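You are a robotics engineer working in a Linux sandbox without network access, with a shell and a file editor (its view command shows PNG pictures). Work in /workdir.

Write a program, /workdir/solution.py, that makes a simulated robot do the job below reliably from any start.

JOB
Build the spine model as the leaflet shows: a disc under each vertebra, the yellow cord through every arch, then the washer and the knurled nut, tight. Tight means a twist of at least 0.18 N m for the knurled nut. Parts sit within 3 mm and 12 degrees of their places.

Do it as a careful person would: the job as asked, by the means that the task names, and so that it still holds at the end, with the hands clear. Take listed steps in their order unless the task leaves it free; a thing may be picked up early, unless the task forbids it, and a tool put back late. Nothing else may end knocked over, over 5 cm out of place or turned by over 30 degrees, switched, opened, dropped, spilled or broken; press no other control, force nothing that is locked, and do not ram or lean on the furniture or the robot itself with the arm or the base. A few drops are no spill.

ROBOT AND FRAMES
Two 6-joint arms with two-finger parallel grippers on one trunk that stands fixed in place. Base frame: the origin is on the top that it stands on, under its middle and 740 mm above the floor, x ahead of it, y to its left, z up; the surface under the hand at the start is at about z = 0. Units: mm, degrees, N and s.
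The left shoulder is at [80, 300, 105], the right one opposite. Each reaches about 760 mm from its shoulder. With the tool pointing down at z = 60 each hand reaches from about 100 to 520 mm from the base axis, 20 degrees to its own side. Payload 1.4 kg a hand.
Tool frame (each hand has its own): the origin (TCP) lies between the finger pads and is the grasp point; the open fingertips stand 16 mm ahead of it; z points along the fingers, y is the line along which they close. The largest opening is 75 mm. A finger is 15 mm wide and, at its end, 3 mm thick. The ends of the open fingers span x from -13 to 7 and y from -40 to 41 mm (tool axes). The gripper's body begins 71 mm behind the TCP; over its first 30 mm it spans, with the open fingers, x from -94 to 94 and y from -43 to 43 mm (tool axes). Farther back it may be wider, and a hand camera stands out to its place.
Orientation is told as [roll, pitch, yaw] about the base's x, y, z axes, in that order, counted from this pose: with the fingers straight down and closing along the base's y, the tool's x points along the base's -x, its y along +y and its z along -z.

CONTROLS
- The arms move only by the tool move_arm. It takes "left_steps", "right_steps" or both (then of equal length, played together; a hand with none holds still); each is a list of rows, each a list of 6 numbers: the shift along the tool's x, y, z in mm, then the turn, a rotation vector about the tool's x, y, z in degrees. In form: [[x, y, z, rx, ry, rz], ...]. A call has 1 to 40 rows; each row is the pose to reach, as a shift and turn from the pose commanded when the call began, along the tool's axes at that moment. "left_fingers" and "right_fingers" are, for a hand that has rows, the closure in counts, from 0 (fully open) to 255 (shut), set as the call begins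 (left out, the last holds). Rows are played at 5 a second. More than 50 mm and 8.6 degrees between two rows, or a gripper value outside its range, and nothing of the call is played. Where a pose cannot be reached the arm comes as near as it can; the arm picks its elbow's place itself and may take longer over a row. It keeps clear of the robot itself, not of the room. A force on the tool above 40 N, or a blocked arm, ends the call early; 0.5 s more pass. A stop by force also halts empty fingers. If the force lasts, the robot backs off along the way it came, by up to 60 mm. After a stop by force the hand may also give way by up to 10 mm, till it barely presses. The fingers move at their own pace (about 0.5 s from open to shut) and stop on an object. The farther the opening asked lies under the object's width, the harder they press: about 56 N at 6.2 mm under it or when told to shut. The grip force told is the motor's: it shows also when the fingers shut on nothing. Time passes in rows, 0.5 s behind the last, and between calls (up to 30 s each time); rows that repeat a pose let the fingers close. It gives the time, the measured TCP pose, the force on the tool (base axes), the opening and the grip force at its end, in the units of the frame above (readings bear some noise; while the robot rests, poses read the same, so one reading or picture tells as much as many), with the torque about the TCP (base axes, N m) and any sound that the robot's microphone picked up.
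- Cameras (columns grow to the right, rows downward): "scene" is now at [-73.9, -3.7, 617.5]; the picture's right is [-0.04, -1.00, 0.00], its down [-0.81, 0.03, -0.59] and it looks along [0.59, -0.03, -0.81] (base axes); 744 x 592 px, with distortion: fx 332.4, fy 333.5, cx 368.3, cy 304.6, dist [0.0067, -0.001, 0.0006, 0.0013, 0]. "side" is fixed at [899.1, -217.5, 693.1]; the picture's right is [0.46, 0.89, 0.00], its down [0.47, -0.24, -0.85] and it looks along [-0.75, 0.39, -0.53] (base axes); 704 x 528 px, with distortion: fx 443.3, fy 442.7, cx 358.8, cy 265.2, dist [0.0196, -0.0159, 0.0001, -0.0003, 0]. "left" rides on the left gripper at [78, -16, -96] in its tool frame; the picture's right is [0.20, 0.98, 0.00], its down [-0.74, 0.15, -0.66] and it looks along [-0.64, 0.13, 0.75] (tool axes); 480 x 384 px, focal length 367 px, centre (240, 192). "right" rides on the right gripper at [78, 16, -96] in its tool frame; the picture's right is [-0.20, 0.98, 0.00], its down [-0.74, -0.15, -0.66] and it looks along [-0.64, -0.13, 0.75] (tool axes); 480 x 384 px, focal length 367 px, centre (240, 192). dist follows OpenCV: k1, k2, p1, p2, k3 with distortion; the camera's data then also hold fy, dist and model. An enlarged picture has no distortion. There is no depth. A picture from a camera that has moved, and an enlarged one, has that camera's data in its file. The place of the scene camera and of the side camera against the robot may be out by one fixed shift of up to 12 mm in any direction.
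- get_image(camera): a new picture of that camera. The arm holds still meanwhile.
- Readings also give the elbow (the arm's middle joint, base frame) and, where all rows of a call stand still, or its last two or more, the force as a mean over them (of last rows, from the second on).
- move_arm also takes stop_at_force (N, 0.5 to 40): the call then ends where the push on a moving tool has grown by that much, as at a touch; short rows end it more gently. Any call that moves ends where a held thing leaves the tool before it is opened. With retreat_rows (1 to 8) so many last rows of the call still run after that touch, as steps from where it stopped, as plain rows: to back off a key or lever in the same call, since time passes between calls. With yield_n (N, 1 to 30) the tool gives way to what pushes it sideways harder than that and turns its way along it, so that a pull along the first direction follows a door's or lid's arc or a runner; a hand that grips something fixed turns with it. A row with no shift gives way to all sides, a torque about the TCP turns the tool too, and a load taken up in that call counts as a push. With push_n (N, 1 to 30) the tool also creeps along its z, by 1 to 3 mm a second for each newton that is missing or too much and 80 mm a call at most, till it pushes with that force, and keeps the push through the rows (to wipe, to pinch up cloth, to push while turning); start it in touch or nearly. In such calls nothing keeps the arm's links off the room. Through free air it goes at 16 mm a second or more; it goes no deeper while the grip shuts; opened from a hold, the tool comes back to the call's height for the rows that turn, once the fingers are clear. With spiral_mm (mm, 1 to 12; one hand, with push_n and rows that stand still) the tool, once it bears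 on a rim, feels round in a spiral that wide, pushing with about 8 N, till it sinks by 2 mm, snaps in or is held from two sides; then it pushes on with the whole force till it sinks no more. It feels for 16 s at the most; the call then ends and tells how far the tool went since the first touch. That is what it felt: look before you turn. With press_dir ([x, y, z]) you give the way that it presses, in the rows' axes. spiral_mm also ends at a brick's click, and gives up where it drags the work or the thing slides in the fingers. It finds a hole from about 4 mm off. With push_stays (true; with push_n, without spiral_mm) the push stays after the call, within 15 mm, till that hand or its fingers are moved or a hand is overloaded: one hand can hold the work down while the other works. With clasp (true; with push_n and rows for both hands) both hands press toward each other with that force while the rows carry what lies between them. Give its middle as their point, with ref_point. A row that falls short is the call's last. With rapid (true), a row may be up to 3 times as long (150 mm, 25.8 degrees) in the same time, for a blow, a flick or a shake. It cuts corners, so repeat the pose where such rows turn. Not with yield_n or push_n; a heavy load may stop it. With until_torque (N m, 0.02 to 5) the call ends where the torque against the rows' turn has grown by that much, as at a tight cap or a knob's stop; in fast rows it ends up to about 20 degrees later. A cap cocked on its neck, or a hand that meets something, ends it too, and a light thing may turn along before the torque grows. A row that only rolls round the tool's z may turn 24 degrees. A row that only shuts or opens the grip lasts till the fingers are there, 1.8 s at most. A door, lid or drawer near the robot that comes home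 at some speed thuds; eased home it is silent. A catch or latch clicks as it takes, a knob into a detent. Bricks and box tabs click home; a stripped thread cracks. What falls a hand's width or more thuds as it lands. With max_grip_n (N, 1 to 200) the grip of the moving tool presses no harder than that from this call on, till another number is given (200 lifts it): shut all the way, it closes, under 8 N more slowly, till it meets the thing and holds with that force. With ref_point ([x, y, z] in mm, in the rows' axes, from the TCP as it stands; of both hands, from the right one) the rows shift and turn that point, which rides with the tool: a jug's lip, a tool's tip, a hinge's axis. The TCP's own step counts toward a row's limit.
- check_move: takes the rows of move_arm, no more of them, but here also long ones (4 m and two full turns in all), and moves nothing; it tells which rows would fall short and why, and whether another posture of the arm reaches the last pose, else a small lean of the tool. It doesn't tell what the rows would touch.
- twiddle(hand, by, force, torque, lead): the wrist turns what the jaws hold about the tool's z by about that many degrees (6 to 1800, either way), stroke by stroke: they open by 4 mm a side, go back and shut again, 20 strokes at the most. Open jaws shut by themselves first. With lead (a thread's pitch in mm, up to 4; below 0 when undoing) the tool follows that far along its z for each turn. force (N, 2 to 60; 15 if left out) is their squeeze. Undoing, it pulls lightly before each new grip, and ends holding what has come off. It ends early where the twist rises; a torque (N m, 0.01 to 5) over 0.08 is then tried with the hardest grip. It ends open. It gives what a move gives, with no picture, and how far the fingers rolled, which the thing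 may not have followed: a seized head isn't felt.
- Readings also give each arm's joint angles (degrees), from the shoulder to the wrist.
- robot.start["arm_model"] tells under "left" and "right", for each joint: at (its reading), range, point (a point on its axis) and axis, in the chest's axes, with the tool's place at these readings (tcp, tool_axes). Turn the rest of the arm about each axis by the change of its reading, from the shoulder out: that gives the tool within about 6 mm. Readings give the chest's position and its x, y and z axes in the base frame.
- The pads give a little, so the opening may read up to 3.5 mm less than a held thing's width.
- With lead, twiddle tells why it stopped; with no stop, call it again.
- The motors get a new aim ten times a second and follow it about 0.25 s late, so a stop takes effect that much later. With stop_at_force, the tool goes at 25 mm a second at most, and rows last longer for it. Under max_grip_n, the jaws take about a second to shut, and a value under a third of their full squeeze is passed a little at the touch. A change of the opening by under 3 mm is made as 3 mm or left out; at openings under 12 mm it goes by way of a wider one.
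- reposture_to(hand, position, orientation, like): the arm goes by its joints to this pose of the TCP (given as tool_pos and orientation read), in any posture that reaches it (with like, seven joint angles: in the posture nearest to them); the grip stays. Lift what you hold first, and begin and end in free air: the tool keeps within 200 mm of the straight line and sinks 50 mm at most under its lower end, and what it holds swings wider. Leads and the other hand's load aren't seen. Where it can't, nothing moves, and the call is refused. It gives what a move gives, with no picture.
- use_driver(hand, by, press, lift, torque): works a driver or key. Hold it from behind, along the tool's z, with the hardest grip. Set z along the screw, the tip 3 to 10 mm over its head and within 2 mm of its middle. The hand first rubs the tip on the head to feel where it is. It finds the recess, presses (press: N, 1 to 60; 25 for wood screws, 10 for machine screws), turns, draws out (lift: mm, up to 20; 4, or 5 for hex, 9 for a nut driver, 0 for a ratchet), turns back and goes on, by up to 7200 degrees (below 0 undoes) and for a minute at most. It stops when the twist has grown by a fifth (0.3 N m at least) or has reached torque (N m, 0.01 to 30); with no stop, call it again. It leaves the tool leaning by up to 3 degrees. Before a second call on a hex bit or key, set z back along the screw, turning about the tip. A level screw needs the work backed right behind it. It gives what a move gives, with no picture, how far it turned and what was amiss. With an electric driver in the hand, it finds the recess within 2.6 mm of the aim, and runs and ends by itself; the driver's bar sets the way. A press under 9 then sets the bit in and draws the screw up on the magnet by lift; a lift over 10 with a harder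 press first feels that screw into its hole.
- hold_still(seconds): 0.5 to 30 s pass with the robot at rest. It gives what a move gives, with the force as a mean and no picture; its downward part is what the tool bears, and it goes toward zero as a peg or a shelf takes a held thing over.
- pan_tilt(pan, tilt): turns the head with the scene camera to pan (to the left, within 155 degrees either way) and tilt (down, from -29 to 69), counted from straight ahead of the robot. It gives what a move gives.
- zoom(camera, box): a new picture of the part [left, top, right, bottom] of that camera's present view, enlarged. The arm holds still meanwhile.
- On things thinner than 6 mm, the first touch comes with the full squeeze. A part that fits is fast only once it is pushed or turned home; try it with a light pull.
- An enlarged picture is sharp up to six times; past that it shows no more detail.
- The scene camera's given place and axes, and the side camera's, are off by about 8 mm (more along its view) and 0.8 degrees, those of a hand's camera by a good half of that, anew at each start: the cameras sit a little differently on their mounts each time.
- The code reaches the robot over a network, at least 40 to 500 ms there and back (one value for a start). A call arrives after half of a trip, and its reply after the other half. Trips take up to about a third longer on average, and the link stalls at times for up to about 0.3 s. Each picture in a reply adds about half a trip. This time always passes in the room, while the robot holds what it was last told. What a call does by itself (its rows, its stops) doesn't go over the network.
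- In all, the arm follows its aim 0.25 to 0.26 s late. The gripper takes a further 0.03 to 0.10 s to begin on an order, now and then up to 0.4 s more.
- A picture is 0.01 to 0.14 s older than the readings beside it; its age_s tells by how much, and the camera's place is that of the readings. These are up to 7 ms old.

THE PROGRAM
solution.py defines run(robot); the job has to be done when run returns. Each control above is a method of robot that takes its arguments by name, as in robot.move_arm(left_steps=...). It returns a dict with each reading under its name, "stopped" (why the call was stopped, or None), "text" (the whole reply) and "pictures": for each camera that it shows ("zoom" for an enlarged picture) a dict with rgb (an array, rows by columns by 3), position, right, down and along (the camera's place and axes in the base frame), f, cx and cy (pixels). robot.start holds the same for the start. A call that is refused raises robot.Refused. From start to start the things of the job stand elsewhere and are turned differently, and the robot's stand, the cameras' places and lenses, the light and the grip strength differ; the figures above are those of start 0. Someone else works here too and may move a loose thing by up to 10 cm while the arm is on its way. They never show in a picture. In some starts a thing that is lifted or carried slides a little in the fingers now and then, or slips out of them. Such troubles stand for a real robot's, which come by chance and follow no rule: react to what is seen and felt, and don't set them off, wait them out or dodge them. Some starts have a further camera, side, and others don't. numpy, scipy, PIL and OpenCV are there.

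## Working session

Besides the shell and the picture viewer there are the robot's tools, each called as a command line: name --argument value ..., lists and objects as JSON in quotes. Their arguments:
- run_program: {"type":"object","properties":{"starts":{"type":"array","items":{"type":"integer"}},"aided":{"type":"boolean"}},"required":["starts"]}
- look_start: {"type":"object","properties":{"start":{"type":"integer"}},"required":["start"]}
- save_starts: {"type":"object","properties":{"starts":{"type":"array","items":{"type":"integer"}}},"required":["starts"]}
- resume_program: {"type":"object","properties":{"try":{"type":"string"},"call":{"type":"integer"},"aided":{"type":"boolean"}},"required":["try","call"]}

Start 0 reads:
clock: 0.0
left_tool_pos: [397.5, 294.6, 115.6]
left_orientation: [-0.8, 0.5, 0.1]
left_force: [0.2, 0.4, -0.7]
left_torque: [-0.03, -0.03, -0.03]
left_width: 75.0
left_grasp_force: 0.1
left_joint angles: [0.5, 25.1, 0.0, 76.0, 79.4, 89.2, 0.5]
left_elbow: [191.9, 299.2, 344.1]
right_tool_pos: [398.1, -290.7, 120.1]
right_orientation: [1.5, 1.3, -0.1]
right_force: [0.0, 1.0, 0.1]
right_torque: [0.03, 0.01, 0.0]
right_width: 75.0
right_grasp_force: 0.0
right_joint angles: [0.7, 26.0, 0.0, 73.8, 81.4, 88.5, 0.8]
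right_elbow: [196.0, -298.0, 341.9]
chest position: [0.0, 0.1, 104.8]
chest axes: [[1.0, 0.0, 0.0], [0.0, 1.0, 0.0], [0.0, 0.0, 1.0]]
head pan, tilt: [-2.5, 54.1]
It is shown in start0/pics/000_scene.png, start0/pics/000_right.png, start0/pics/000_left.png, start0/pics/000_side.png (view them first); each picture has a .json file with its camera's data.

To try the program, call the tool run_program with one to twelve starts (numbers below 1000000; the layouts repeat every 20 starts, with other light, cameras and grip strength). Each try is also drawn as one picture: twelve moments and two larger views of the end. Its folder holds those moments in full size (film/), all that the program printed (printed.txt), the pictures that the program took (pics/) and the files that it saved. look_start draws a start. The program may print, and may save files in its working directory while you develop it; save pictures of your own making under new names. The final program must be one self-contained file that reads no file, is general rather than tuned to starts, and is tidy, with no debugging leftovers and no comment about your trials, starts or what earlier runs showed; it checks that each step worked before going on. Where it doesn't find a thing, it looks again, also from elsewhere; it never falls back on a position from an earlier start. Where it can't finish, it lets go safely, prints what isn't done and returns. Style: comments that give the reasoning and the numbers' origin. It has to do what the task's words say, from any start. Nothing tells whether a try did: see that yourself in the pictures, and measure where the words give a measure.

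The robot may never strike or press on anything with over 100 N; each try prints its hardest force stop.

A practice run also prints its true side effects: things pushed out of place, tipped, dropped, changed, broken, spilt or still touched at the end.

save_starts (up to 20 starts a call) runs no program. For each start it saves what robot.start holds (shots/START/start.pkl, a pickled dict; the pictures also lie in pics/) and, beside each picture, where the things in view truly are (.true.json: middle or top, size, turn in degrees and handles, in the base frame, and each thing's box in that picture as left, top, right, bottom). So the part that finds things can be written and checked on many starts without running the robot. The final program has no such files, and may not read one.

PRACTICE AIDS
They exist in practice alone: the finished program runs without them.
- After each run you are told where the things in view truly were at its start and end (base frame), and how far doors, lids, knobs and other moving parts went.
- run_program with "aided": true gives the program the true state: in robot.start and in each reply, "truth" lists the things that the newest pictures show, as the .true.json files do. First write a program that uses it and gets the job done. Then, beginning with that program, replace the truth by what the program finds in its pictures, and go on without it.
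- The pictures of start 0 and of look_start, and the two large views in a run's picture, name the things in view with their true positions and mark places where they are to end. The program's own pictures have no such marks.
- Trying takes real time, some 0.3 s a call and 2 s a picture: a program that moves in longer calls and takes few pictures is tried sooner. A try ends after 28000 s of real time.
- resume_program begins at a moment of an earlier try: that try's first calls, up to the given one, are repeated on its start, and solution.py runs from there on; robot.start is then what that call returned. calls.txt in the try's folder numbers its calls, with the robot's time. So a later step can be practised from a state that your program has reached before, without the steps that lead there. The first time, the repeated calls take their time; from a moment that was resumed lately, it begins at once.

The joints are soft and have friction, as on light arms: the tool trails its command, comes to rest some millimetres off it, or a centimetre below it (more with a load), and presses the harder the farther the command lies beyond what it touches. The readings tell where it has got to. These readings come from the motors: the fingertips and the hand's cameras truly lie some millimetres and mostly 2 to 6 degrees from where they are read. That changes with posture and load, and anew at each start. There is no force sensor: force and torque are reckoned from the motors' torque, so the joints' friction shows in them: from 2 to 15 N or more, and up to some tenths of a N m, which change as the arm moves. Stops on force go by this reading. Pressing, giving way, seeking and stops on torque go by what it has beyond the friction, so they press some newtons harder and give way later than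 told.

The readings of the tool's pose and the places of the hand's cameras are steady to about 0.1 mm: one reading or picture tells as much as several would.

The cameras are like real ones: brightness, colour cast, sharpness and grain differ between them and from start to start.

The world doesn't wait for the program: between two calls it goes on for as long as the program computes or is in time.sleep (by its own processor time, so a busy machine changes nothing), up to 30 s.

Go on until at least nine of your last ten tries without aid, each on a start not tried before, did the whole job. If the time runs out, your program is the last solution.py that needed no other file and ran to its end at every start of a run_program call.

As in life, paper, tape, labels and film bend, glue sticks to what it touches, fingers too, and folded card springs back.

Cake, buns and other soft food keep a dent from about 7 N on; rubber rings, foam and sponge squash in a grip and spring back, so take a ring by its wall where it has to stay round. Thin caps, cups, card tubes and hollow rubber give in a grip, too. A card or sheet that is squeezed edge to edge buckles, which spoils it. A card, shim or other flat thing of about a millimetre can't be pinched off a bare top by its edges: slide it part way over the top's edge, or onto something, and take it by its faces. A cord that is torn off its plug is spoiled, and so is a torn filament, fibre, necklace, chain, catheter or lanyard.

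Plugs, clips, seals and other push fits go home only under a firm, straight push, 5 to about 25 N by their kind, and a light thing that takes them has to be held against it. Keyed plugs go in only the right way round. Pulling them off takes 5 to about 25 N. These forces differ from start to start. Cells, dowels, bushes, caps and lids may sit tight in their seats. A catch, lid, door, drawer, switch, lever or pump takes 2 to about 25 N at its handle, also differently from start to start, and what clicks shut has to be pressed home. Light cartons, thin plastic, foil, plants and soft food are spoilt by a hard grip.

```bash
cd /workdir; ls -laR . | head -50; cat start0/pics/*.json; nproc; free -g; python3 -c "import numpy, scipy, cv2, PIL; print(numpy.__version__, scipy.__version__, cv2.__version__)"
```

```text
.:
total 16
drwxr-xr-x  4 agent agent 4096 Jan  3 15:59 .
drwxr-xr-x 22 root  root  4096 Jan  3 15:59 ..
drwxr-xr-x  2 agent agent 4096 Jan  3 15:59 pics
drwxr-xr-x  3 agent agent 4096 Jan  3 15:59 start0

./pics:
total 8
drwxr-xr-x 2 agent agent 4096 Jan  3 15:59 .
drwxr-xr-x 4 agent agent 4096 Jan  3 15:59 ..

./start0:
total 12
drwxr-xr-x 3 agent agent 4096 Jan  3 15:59 .
drwxr-xr-x 4 agent agent 4096 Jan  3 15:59 ..
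drwxr-xr-x 2 agent agent 4096 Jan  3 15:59 pics

./start0/pics:
total 1732
drwxr-xr-x 2 agent agent   4096 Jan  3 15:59 .
drwxr-xr-x 3 agent agent   4096 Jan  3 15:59 ..
-rw-r--r-- 1 agent agent    194 Jan  1  1970 000_left.json
-rw-r--r-- 1 agent agent 260472 Jan  1  1970 000_left.png
-rw-r--r-- 1 agent agent    197 Jan  1  1970 000_right.json
-rw-r--r-- 1 agent agent 224086 Jan  1  1970 000_right.png
-rw-r--r-- 1 agent agent    272 Jan  1  1970 000_scene.json
-rw-r--r-- 1 agent agent 708651 Jan  1  1970 000_scene.png
-rw-r--r-- 1 agent agent    274 Jan  1  1970 000_side.json
-rw-r--r-- 1 agent agent 544898 Jan  1  1970 000_side.png
{"position": [319.0, 278.7, 213.5], "right": [-0.2034, 0.979, -0.011], "down": [0.7448, 0.1622, 0.6472], "along": [0.6355, 0.1234, -0.7622], "f": 367.0, "cx": 240.0, "cy": 192.0, "age_s": 0.024}{"position": [320.0, -276.5, 219.0], "right": [0.2053, 0.9785, 0.0215], "down": [0.7526, -0.1718, 0.6357], "along": [0.6258, -0.1144, -0.7716], "f": 367.0, "cx": 240.0, "cy": 192.0, "age_s": 0.038}{"position": [-73.9, -3.7, 617.5], "right": [-0.0431, -0.9991, 0.0], "down": [-0.8093, 0.0349, -0.5863], "along": [0.5858, -0.0253, -0.8101], "f": 332.4, "cx": 368.3, "cy": 304.6, "fy": 333.5, "dist": [0.0067, -0.001, 0.0006, 0.0013, 0], "model": "radial", "age_s": 0.037}{"position": [899.1, -217.5, 693.1], "right": [0.4622, 0.8868, 0.0], "down": [0.4689, -0.2444, -0.8488], "along": [-0.7527, 0.3923, -0.5288], "f": 443.3, "cx": 358.8, "cy": 265.2, "fy": 442.7, "dist": [0.0196, -0.0159, 0.0001, -0.0003, 0], "model": "radial", "age_s": 0.028}2
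               total        used        free      shared  buff/cache   available
Mem:               3           0           3           0           0           3
Swap:              0           0           0
2.3.5 1.16.1 4.12.0
```

View /workdir/start0/pics/000_scene.png

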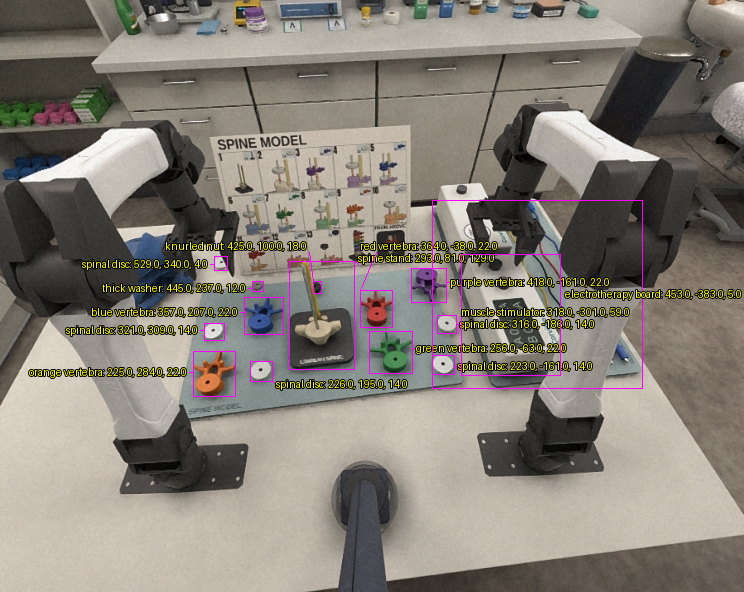

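View /workdir/start0/pics/000_right.png

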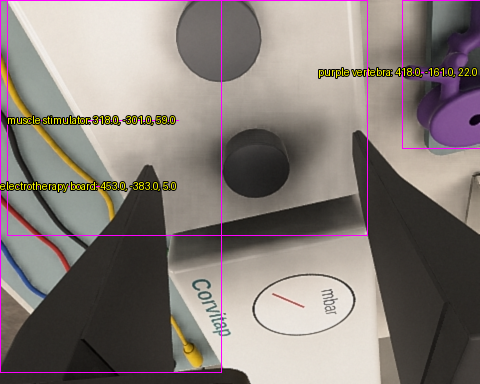

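View /workdir/start0/pics/000_left.png

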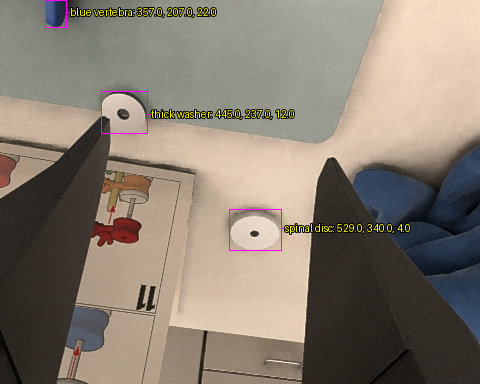

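View /workdir/start0/pics/000_side.png

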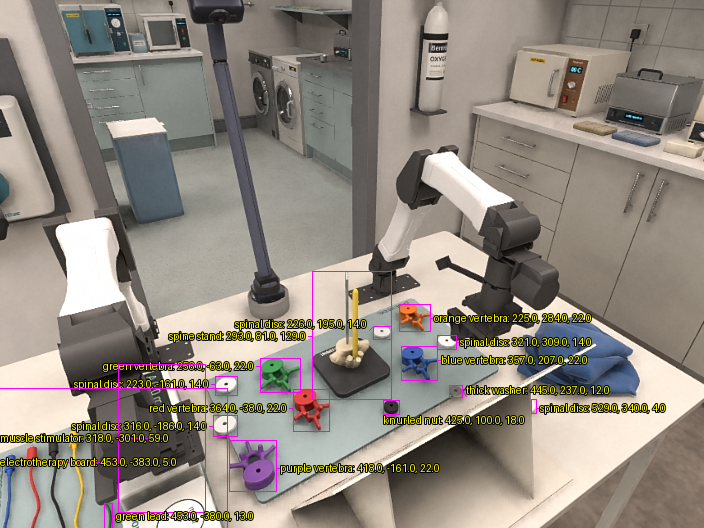

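save_starts --starts '[0,1,2,3,4,5,6,7,8,9,10,11,12,13,14,15,16,17,18,19]'

```text
shots/0: start.pkl, pics/000_scene.true.json, pics/000_right.true.json, pics/000_left.true.json, pics/000_side.true.json
shots/1: start.pkl, pics/000_scene.true.json, pics/000_right.true.json, pics/000_left.true.json, pics/000_side.true.json
shots/2: start.pkl, pics/000_scene.true.json, pics/000_right.true.json, pics/000_left.true.json, pics/000_side.true.json
shots/3: start.pkl, pics/000_scene.true.json, pics/000_right.true.json, pics/000_left.true.json, pics/000_side.true.json
shots/4: start.pkl, pics/000_scene.true.json, pics/000_right.true.json, pics/000_left.true.json, pics/000_side.true.json
shots/5: start.pkl, pics/000_scene.true.json, pics/000_right.true.json, pics/000_left.true.json, pics/000_side.true.json
shots/6: start.pkl, pics/000_scene.true.json, pics/000_right.true.json, pics/000_left.true.json, pics/000_side.true.json
shots/7: start.pkl, pics/000_scene.true.json, pics/000_right.true.json, pics/000_left.true.json, pics/000_side.true.json
shots/8: start.pkl, pics/000_scene.true.json, pics/000_right.true.json, pics/000_left.true.json, pics/000_side.true.json
shots/9: start.pkl, pics/000_scene.true.json, pics/000_right.true.json, pics/000_left.true.json, pics/000_side.true.json
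shots/10: start.pkl, pics/000_scene.true.json, pics/000_right.true.json, pics/000_left.true.json, pics/000_side.true.json
shots/11: start.pkl, pics/000_scene.true.json, pics/000_right.true.json, pics/000_left.true.json, pics/000_side.true.json
shots/12: start.pkl, pics/000_scene.true.json, pics/000_right.true.json, pics/000_left.true.json, pics/000_side.true.json
shots/13: start.pkl, pics/000_scene.true.json, pics/000_right.true.json, pics/000_left.true.json, pics/000_side.true.json
shots/14: start.pkl, pics/000_scene.true.json, pics/000_right.true.json, pics/000_left.true.json, pics/000_side.true.json
shots/15: start.pkl, pics/000_scene.true.json, pics/000_right.true.json, pics/000_left.true.json, pics/000_side.true.json
shots/16: start.pkl, pics/000_scene.true.json, pics/000_right.true.json, pics/000_left.true.json, pics/000_side.true.json
shots/17: start.pkl, pics/000_scene.true.json, pics/000_right.true.json, pics/000_left.true.json, pics/000_side.true.json
shots/18: start.pkl, pics/000_scene.true.json, pics/000_right.true.json, pics/000_left.true.json, pics/000_side.true.json
shots/19: start.pkl, pics/000_scene.true.json, pics/000_right.true.json, pics/000_left.true.json, pics/000_side.true.json
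```

```bash
cd /workdir; ls shots/0 shots/0/pics; cat shots/0/pics/000_scene.true.json; echo; python3 -c "
import pickle
s=pickle.load(open('shots/0/start.pkl','rb'))
for k,v in s.items():
    if k=='pictures':
        for c,p in v.items(): print(c,{a:(b if a!='rgb' else b.shape) for a,b in p.items()})
    else: print(k,':',v)
"
```

```text
shots/0:
pics
start.pkl

shots/0/pics:
000_left.json
000_left.png
000_left.true.json
000_right.json
000_right.png
000_right.true.json
000_scene.json
000_scene.png
000_scene.true.json
000_side.json
000_side.png
000_side.true.json
{"time_s": 0.0, "things": [{"name": "spine stand", "centre": [293.0, 81.0, 129.0], "size": [130.0, 130.0, 238.0], "yaw": -85.0, "tilt": 0, "foot_top_z": [10.0, 248.0], "box": [289, 261, 354, 369]}, {"name": "spinal disc", "centre": [226.0, 195.0, 14.0], "size": [41.0, 41.0, 8.0], "yaw": -85.0, "tilt": 0, "foot_top_z": [10.0, 18.0], "box": [250, 361, 272, 381]}, {"name": "purple vertebra", "centre": [418.0, -161.0, 22.0], "size": [83.0, 91.0, 23.0], "yaw": 91.0, "tilt": 0, "foot_top_z": [10.0, 33.0], "box": [411, 268, 446, 302]}, {"name": "spinal disc", "centre": [321.0, 309.0, 14.0], "size": [41.0, 41.0, 8.0], "yaw": -85.0, "tilt": 0, "foot_top_z": [10.0, 18.0], "box": [204, 323, 224, 340]}, {"name": "blue vertebra", "centre": [357.0, 207.0, 22.0], "size": [87.0, 91.0, 23.0], "yaw": -95.0, "tilt": 0, "foot_top_z": [10.0, 33.0], "box": [244, 297, 283, 334]}, {"name": "spinal disc", "centre": [529.0, 340.0, 4.0], "size": [41.0, 41.0, 8.0], "yaw": -108.0, "tilt": 0, "foot_top_z": [0.0, 8.0], "box": [214, 256, 227, 270]}, {"name": "green vertebra", "centre": [256.0, -63.0, 22.0], "size": [92.0, 91.0, 23.0], "yaw": -80.0, "tilt": 0, "foot_top_z": [10.0, 33.0], "box": [369, 331, 412, 373]}, {"name": "spinal disc",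 "centre": [223.0, -161.0, 14.0], "size": [41.0, 41.0, 8.0], "yaw": -85.0, "tilt": 0, "foot_top_z": [10.0, 18.0], "box": [432, 355, 454, 374]}, {"name": "orange vertebra", "centre": [225.0, 284.0, 22.0], "size": [85.0, 91.0, 23.0], "yaw": -93.0, "tilt": 0, "foot_top_z": [10.0, 33.0], "box": [193, 351, 235, 396]}, {"name": "spinal disc", "centre": [316.0, -186.0, 14.0], "size": [41.0, 41.0, 8.0], "yaw": -105.0, "tilt": 0, "foot_top_z": [10.0, 18.0], "box": [437, 315, 456, 333]}, {"name": "red vertebra", "centre": [364.0, -38.0, 22.0], "size": [75.0, 91.0, 23.0], "yaw": -91.0, "tilt": 0, "foot_top_z": [10.0, 33.0], "box": [360, 290, 392, 327]}, {"name": "thick washer", "centre": [445.0, 237.0, 12.0], "size": [26.0, 26.0, 4.0], "yaw": 64.0, "tilt": 0, "foot_top_z": [10.0, 14.0], "box": [252, 281, 263, 291]}, {"name": "knurled nut", "centre": [425.0, 100.0, 18.0], "size": [28.0, 28.0, 15.0], "yaw": -105.0, "tilt": 0, "foot_top_z": [10.0, 25.0], "box": [313, 281, 321, 293]}, {"name": "muscle stimulator", "centre": [318.0, -301.0, 59.0], "size": [240.0, 110.0, 97.0], "yaw": 4.0, "tilt": 0, "foot_top_z": [10.0, 107.0], "box": [461, 254, 560, 375]}, {"name": "green lead", "centre": [453.0, -380.0, 13.0], "corners": [[246.0, -393.0, 17.0], [660.0, -368.0, 17.0], [660.0, -368.0, 17.0], [246.0, -393.0, 17.0]], "top_z": 17.0}, {"name": "electrotherapy board", "centre": [453.0, -383.0, 5.0], "size": [540.0, 300.0, 10.0], "yaw": 4.0, "tilt": 0, "foot_top_z": [0.0, 10.0], "box": [432, 200, 642, 388]}]}
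stopped : None
text : clock: 0.0
left_tool_pos: [397.5, 294.6, 115.6]
left_orientation: [-0.8, 0.5, 0.1]
left_force: [0.2, 0.4, -0.7]
left_torque: [-0.03, -0.03, -0.03]
left_width: 75.0
left_grasp_force: 0.1
left_joint angles: [0.5, 25.1, 0.0, 76.0, 79.4, 89.2, 0.5]
left_elbow: [191.9, 299.2, 344.1]
right_tool_pos: [398.1, -290.7, 120.1]
right_orientation: [1.5, 1.3, -0.1]
right_force: [0.0, 1.0, 0.1]
right_torque: [0.03, 0.01, 0.0]
right_width: 75.0
right_grasp_force: 0.0
right_joint angles: [0.7, 26.0, 0.0, 73.8, 81.4, 88.5, 0.8]
right_elbow: [196.0, -298.0, 341.9]
chest position: [0.0, 0.1, 104.8]
chest axes: [[1.0, 0.0, 0.0], [0.0, 1.0, 0.0], [0.0, 0.0, 1.0]]
head pan, tilt: [-2.5, 54.1]
clock : 0.0
left_tool_pos : [397.5, 294.6, 115.6]
left_orientation : [-0.8, 0.5, 0.1]
left_force : [0.2, 0.4, -0.7]
left_torque : [-0.03, -0.03, -0.03]
left_width : 75.0
left_grasp_force : 0.1
left_joint angles : [0.5, 25.1, 0.0, 76.0, 79.4, 89.2, 0.5]
left_elbow : [191.9, 299.2, 344.1]
right_tool_pos : [398.1, -290.7, 120.1]
right_orientation : [1.5, 1.3, -0.1]
right_force : [0.0, 1.0, 0.1]
right_torque : [0.03, 0.01, 0.0]
right_width : 75.0
right_grasp_force : 0.0
right_joint angles : [0.7, 26.0, 0.0, 73.8, 81.4, 88.5, 0.8]
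right_elbow : [196.0, -298.0, 341.9]
chest position : [0.0, 0.1, 104.8]
chest axes : [[1.0, 0.0, 0.0], [0.0, 1.0, 0.0], [0.0, 0.0, 1.0]]
head pan, tilt : [-2.5, 54.1]
scene {'position': array([-73.9,  -3.7, 617.5]), 'right': array([-0.0431, -0.9991,  0.    ]), 'down': array([-0.8093,  0.0349, -0.5863]), 'along': array([ 0.5858, -0.0253, -0.8101]), 'f': 332.4, 'cx': 368.3, 'cy': 304.6, 'fy': 333.5, 'dist': array([ 0.0067, -0.001 ,  0.0006,  0.0013,  0.    ]), 'model': 'radial', 'age_s': 0.037, 'rgb': (592, 744, 3)}
right {'position': array([ 320. , -276.5,  219. ]), 'right': array([0.2053, 0.9785, 0.0215]), 'down': array([ 0.7526, -0.1718,  0.6357]), 'along': array([ 0.6258, -0.1144, -0.7716]), 'f': 367.0, 'cx': 240.0, 'cy': 192.0, 'age_s': 0.038, 'rgb': (384, 480, 3)}
left {'position': array([319. , 278.7, 213.5]), 'right': array([-0.2034,  0.979 , -0.011 ]), 'down': array([0.7448, 0.1622, 0.6472]), 'along': array([ 0.6355,  0.1234, -0.7622]), 'f': 367.0, 'cx': 240.0, 'cy': 192.0, 'age_s': 0.024, 'rgb': (384, 480, 3)}
side {'position': array([ 899.1, -217.5,  693.1]), 'right': array([0.4622, 0.8868, 0.    ]), 'down': array([ 0.4689, -0.2444, -0.8488]), 'along': array([-0.7527,  0.3923, -0.5288]), 'f': 443.3, 'cx': 358.8, 'cy': 265.2, 'fy': 442.7, 'dist': array([ 0.0196, -0.0159,  0.0001, -0.0003,  0.    ]), 'model': 'radial', 'age_s': 0.028, 'rgb': (528, 704, 3)}
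arm_model : {'left': {'at': [0.46, 25.13, 0.0, 75.98, 79.43, 89.21, 0.52], 'range': [[-148.0, 173.0], [-88.0, 118.0], [0.0, 0.0], [2.0, 175.0], [-88.0, 88.0], [2.0, 178.0], [-118.0, 118.0]], 'point': [[60.0, 300.0, -40.9], [80.0, 299.8, 0.0], [80.0, 299.8, 0.0], [192.1, 298.9, 239.0], [444.1, 296.9, 250.7], [482.9, 296.6, 176.3], [443.0, 296.4, 141.4]], 'axis': [[0.0, 0.0, -1.0], [0.0081, 1.0, 0.0], [0.0, 0.0, 0.0], [0.0081, 1.0, 0.0], [0.0081, 1.0, 0.0], [0.9999, -0.0081, -0.0095], [0.0096, 0.0138, 0.9999]], 'slides': [False, False, False, False, False, False, False], 'tcp': [397.8, 294.6, 10.8], 'tool_axes': [[-1.0, -0.0009, 0.0096], [-0.0011, 0.9999, -0.0138], [-0.0096, -0.0138, -0.9999]]}, 'right': {'at': [0.74, 26.03, 0.0, 73.83, 81.39, 88.5, 0.83], 'range': [[-148.0, 173.0], [-88.0, 118.0], [0.0, 0.0], [2.0, 175.0], [-88.0, 88.0], [2.0, 178.0], [-118.0, 118.0]], 'point': [[60.0, -300.0, -40.9], [80.0, -299.7, 0.0], [80.0, -299.7, 0.0], [195.8, -298.2, 237.3], [447.5, -294.9, 254.4], [485.3, -294.5, 179.6], [445.1, -294.1, 145.2]], 'axis': [[0.0, 0.0, 1.0], [-0.013, 0.9999, 0.0], [0.0, 0.0, 0.0], [-0.013, 0.9999, 0.0], [-0.013, 0.9999, 0.0], [-0.9997, -0.013, 0.0218], [-0.0221, 0.026, -0.9994]], 'slides': [False, False, False, False, False, False, False], 'tcp': [398.2, -290.6, 15.2], 'tool_axes': [[-0.9998, 0.0015, 0.0222], [0.0021, 0.9997, 0.0259], [-0.0221, 0.026, -0.9994]]}}
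```

```bash
cd /workdir; python3 -c "
import json
for i in range(20):
    d=json.load(open(f'shots/{i}/pics/000_scene.true.json'))
    print(i, type(d))
    break
import cv2, numpy as np
for g in range(5):
    ims=[cv2.imread(f'shots/{i}/pics/000_scene.png') for i in range(4*g,4*g+4)]
    print([im.shape for im in ims])
    ims=[cv2.resize(im,(744,592)) for im in ims]
    cv2.imwrite(f'/tmp/m{g}.png',np.vstack([np.hstack(ims[:2]),np.hstack(ims[2:])]))
"
```

```text
0 <class 'dict'>
[(592, 744, 3), (592, 744, 3), (592, 744, 3), (592, 744, 3)]
[(592, 744, 3), (592, 744, 3), (592, 744, 3), (592, 744, 3)]
[(592, 744, 3), (592, 744, 3), (592, 744, 3), (592, 744, 3)]
[(592, 744, 3), (592, 744, 3), (592, 744, 3), (592, 744, 3)]
[(592, 744, 3), (592, 744, 3), (592, 744, 3), (592, 744, 3)]
```

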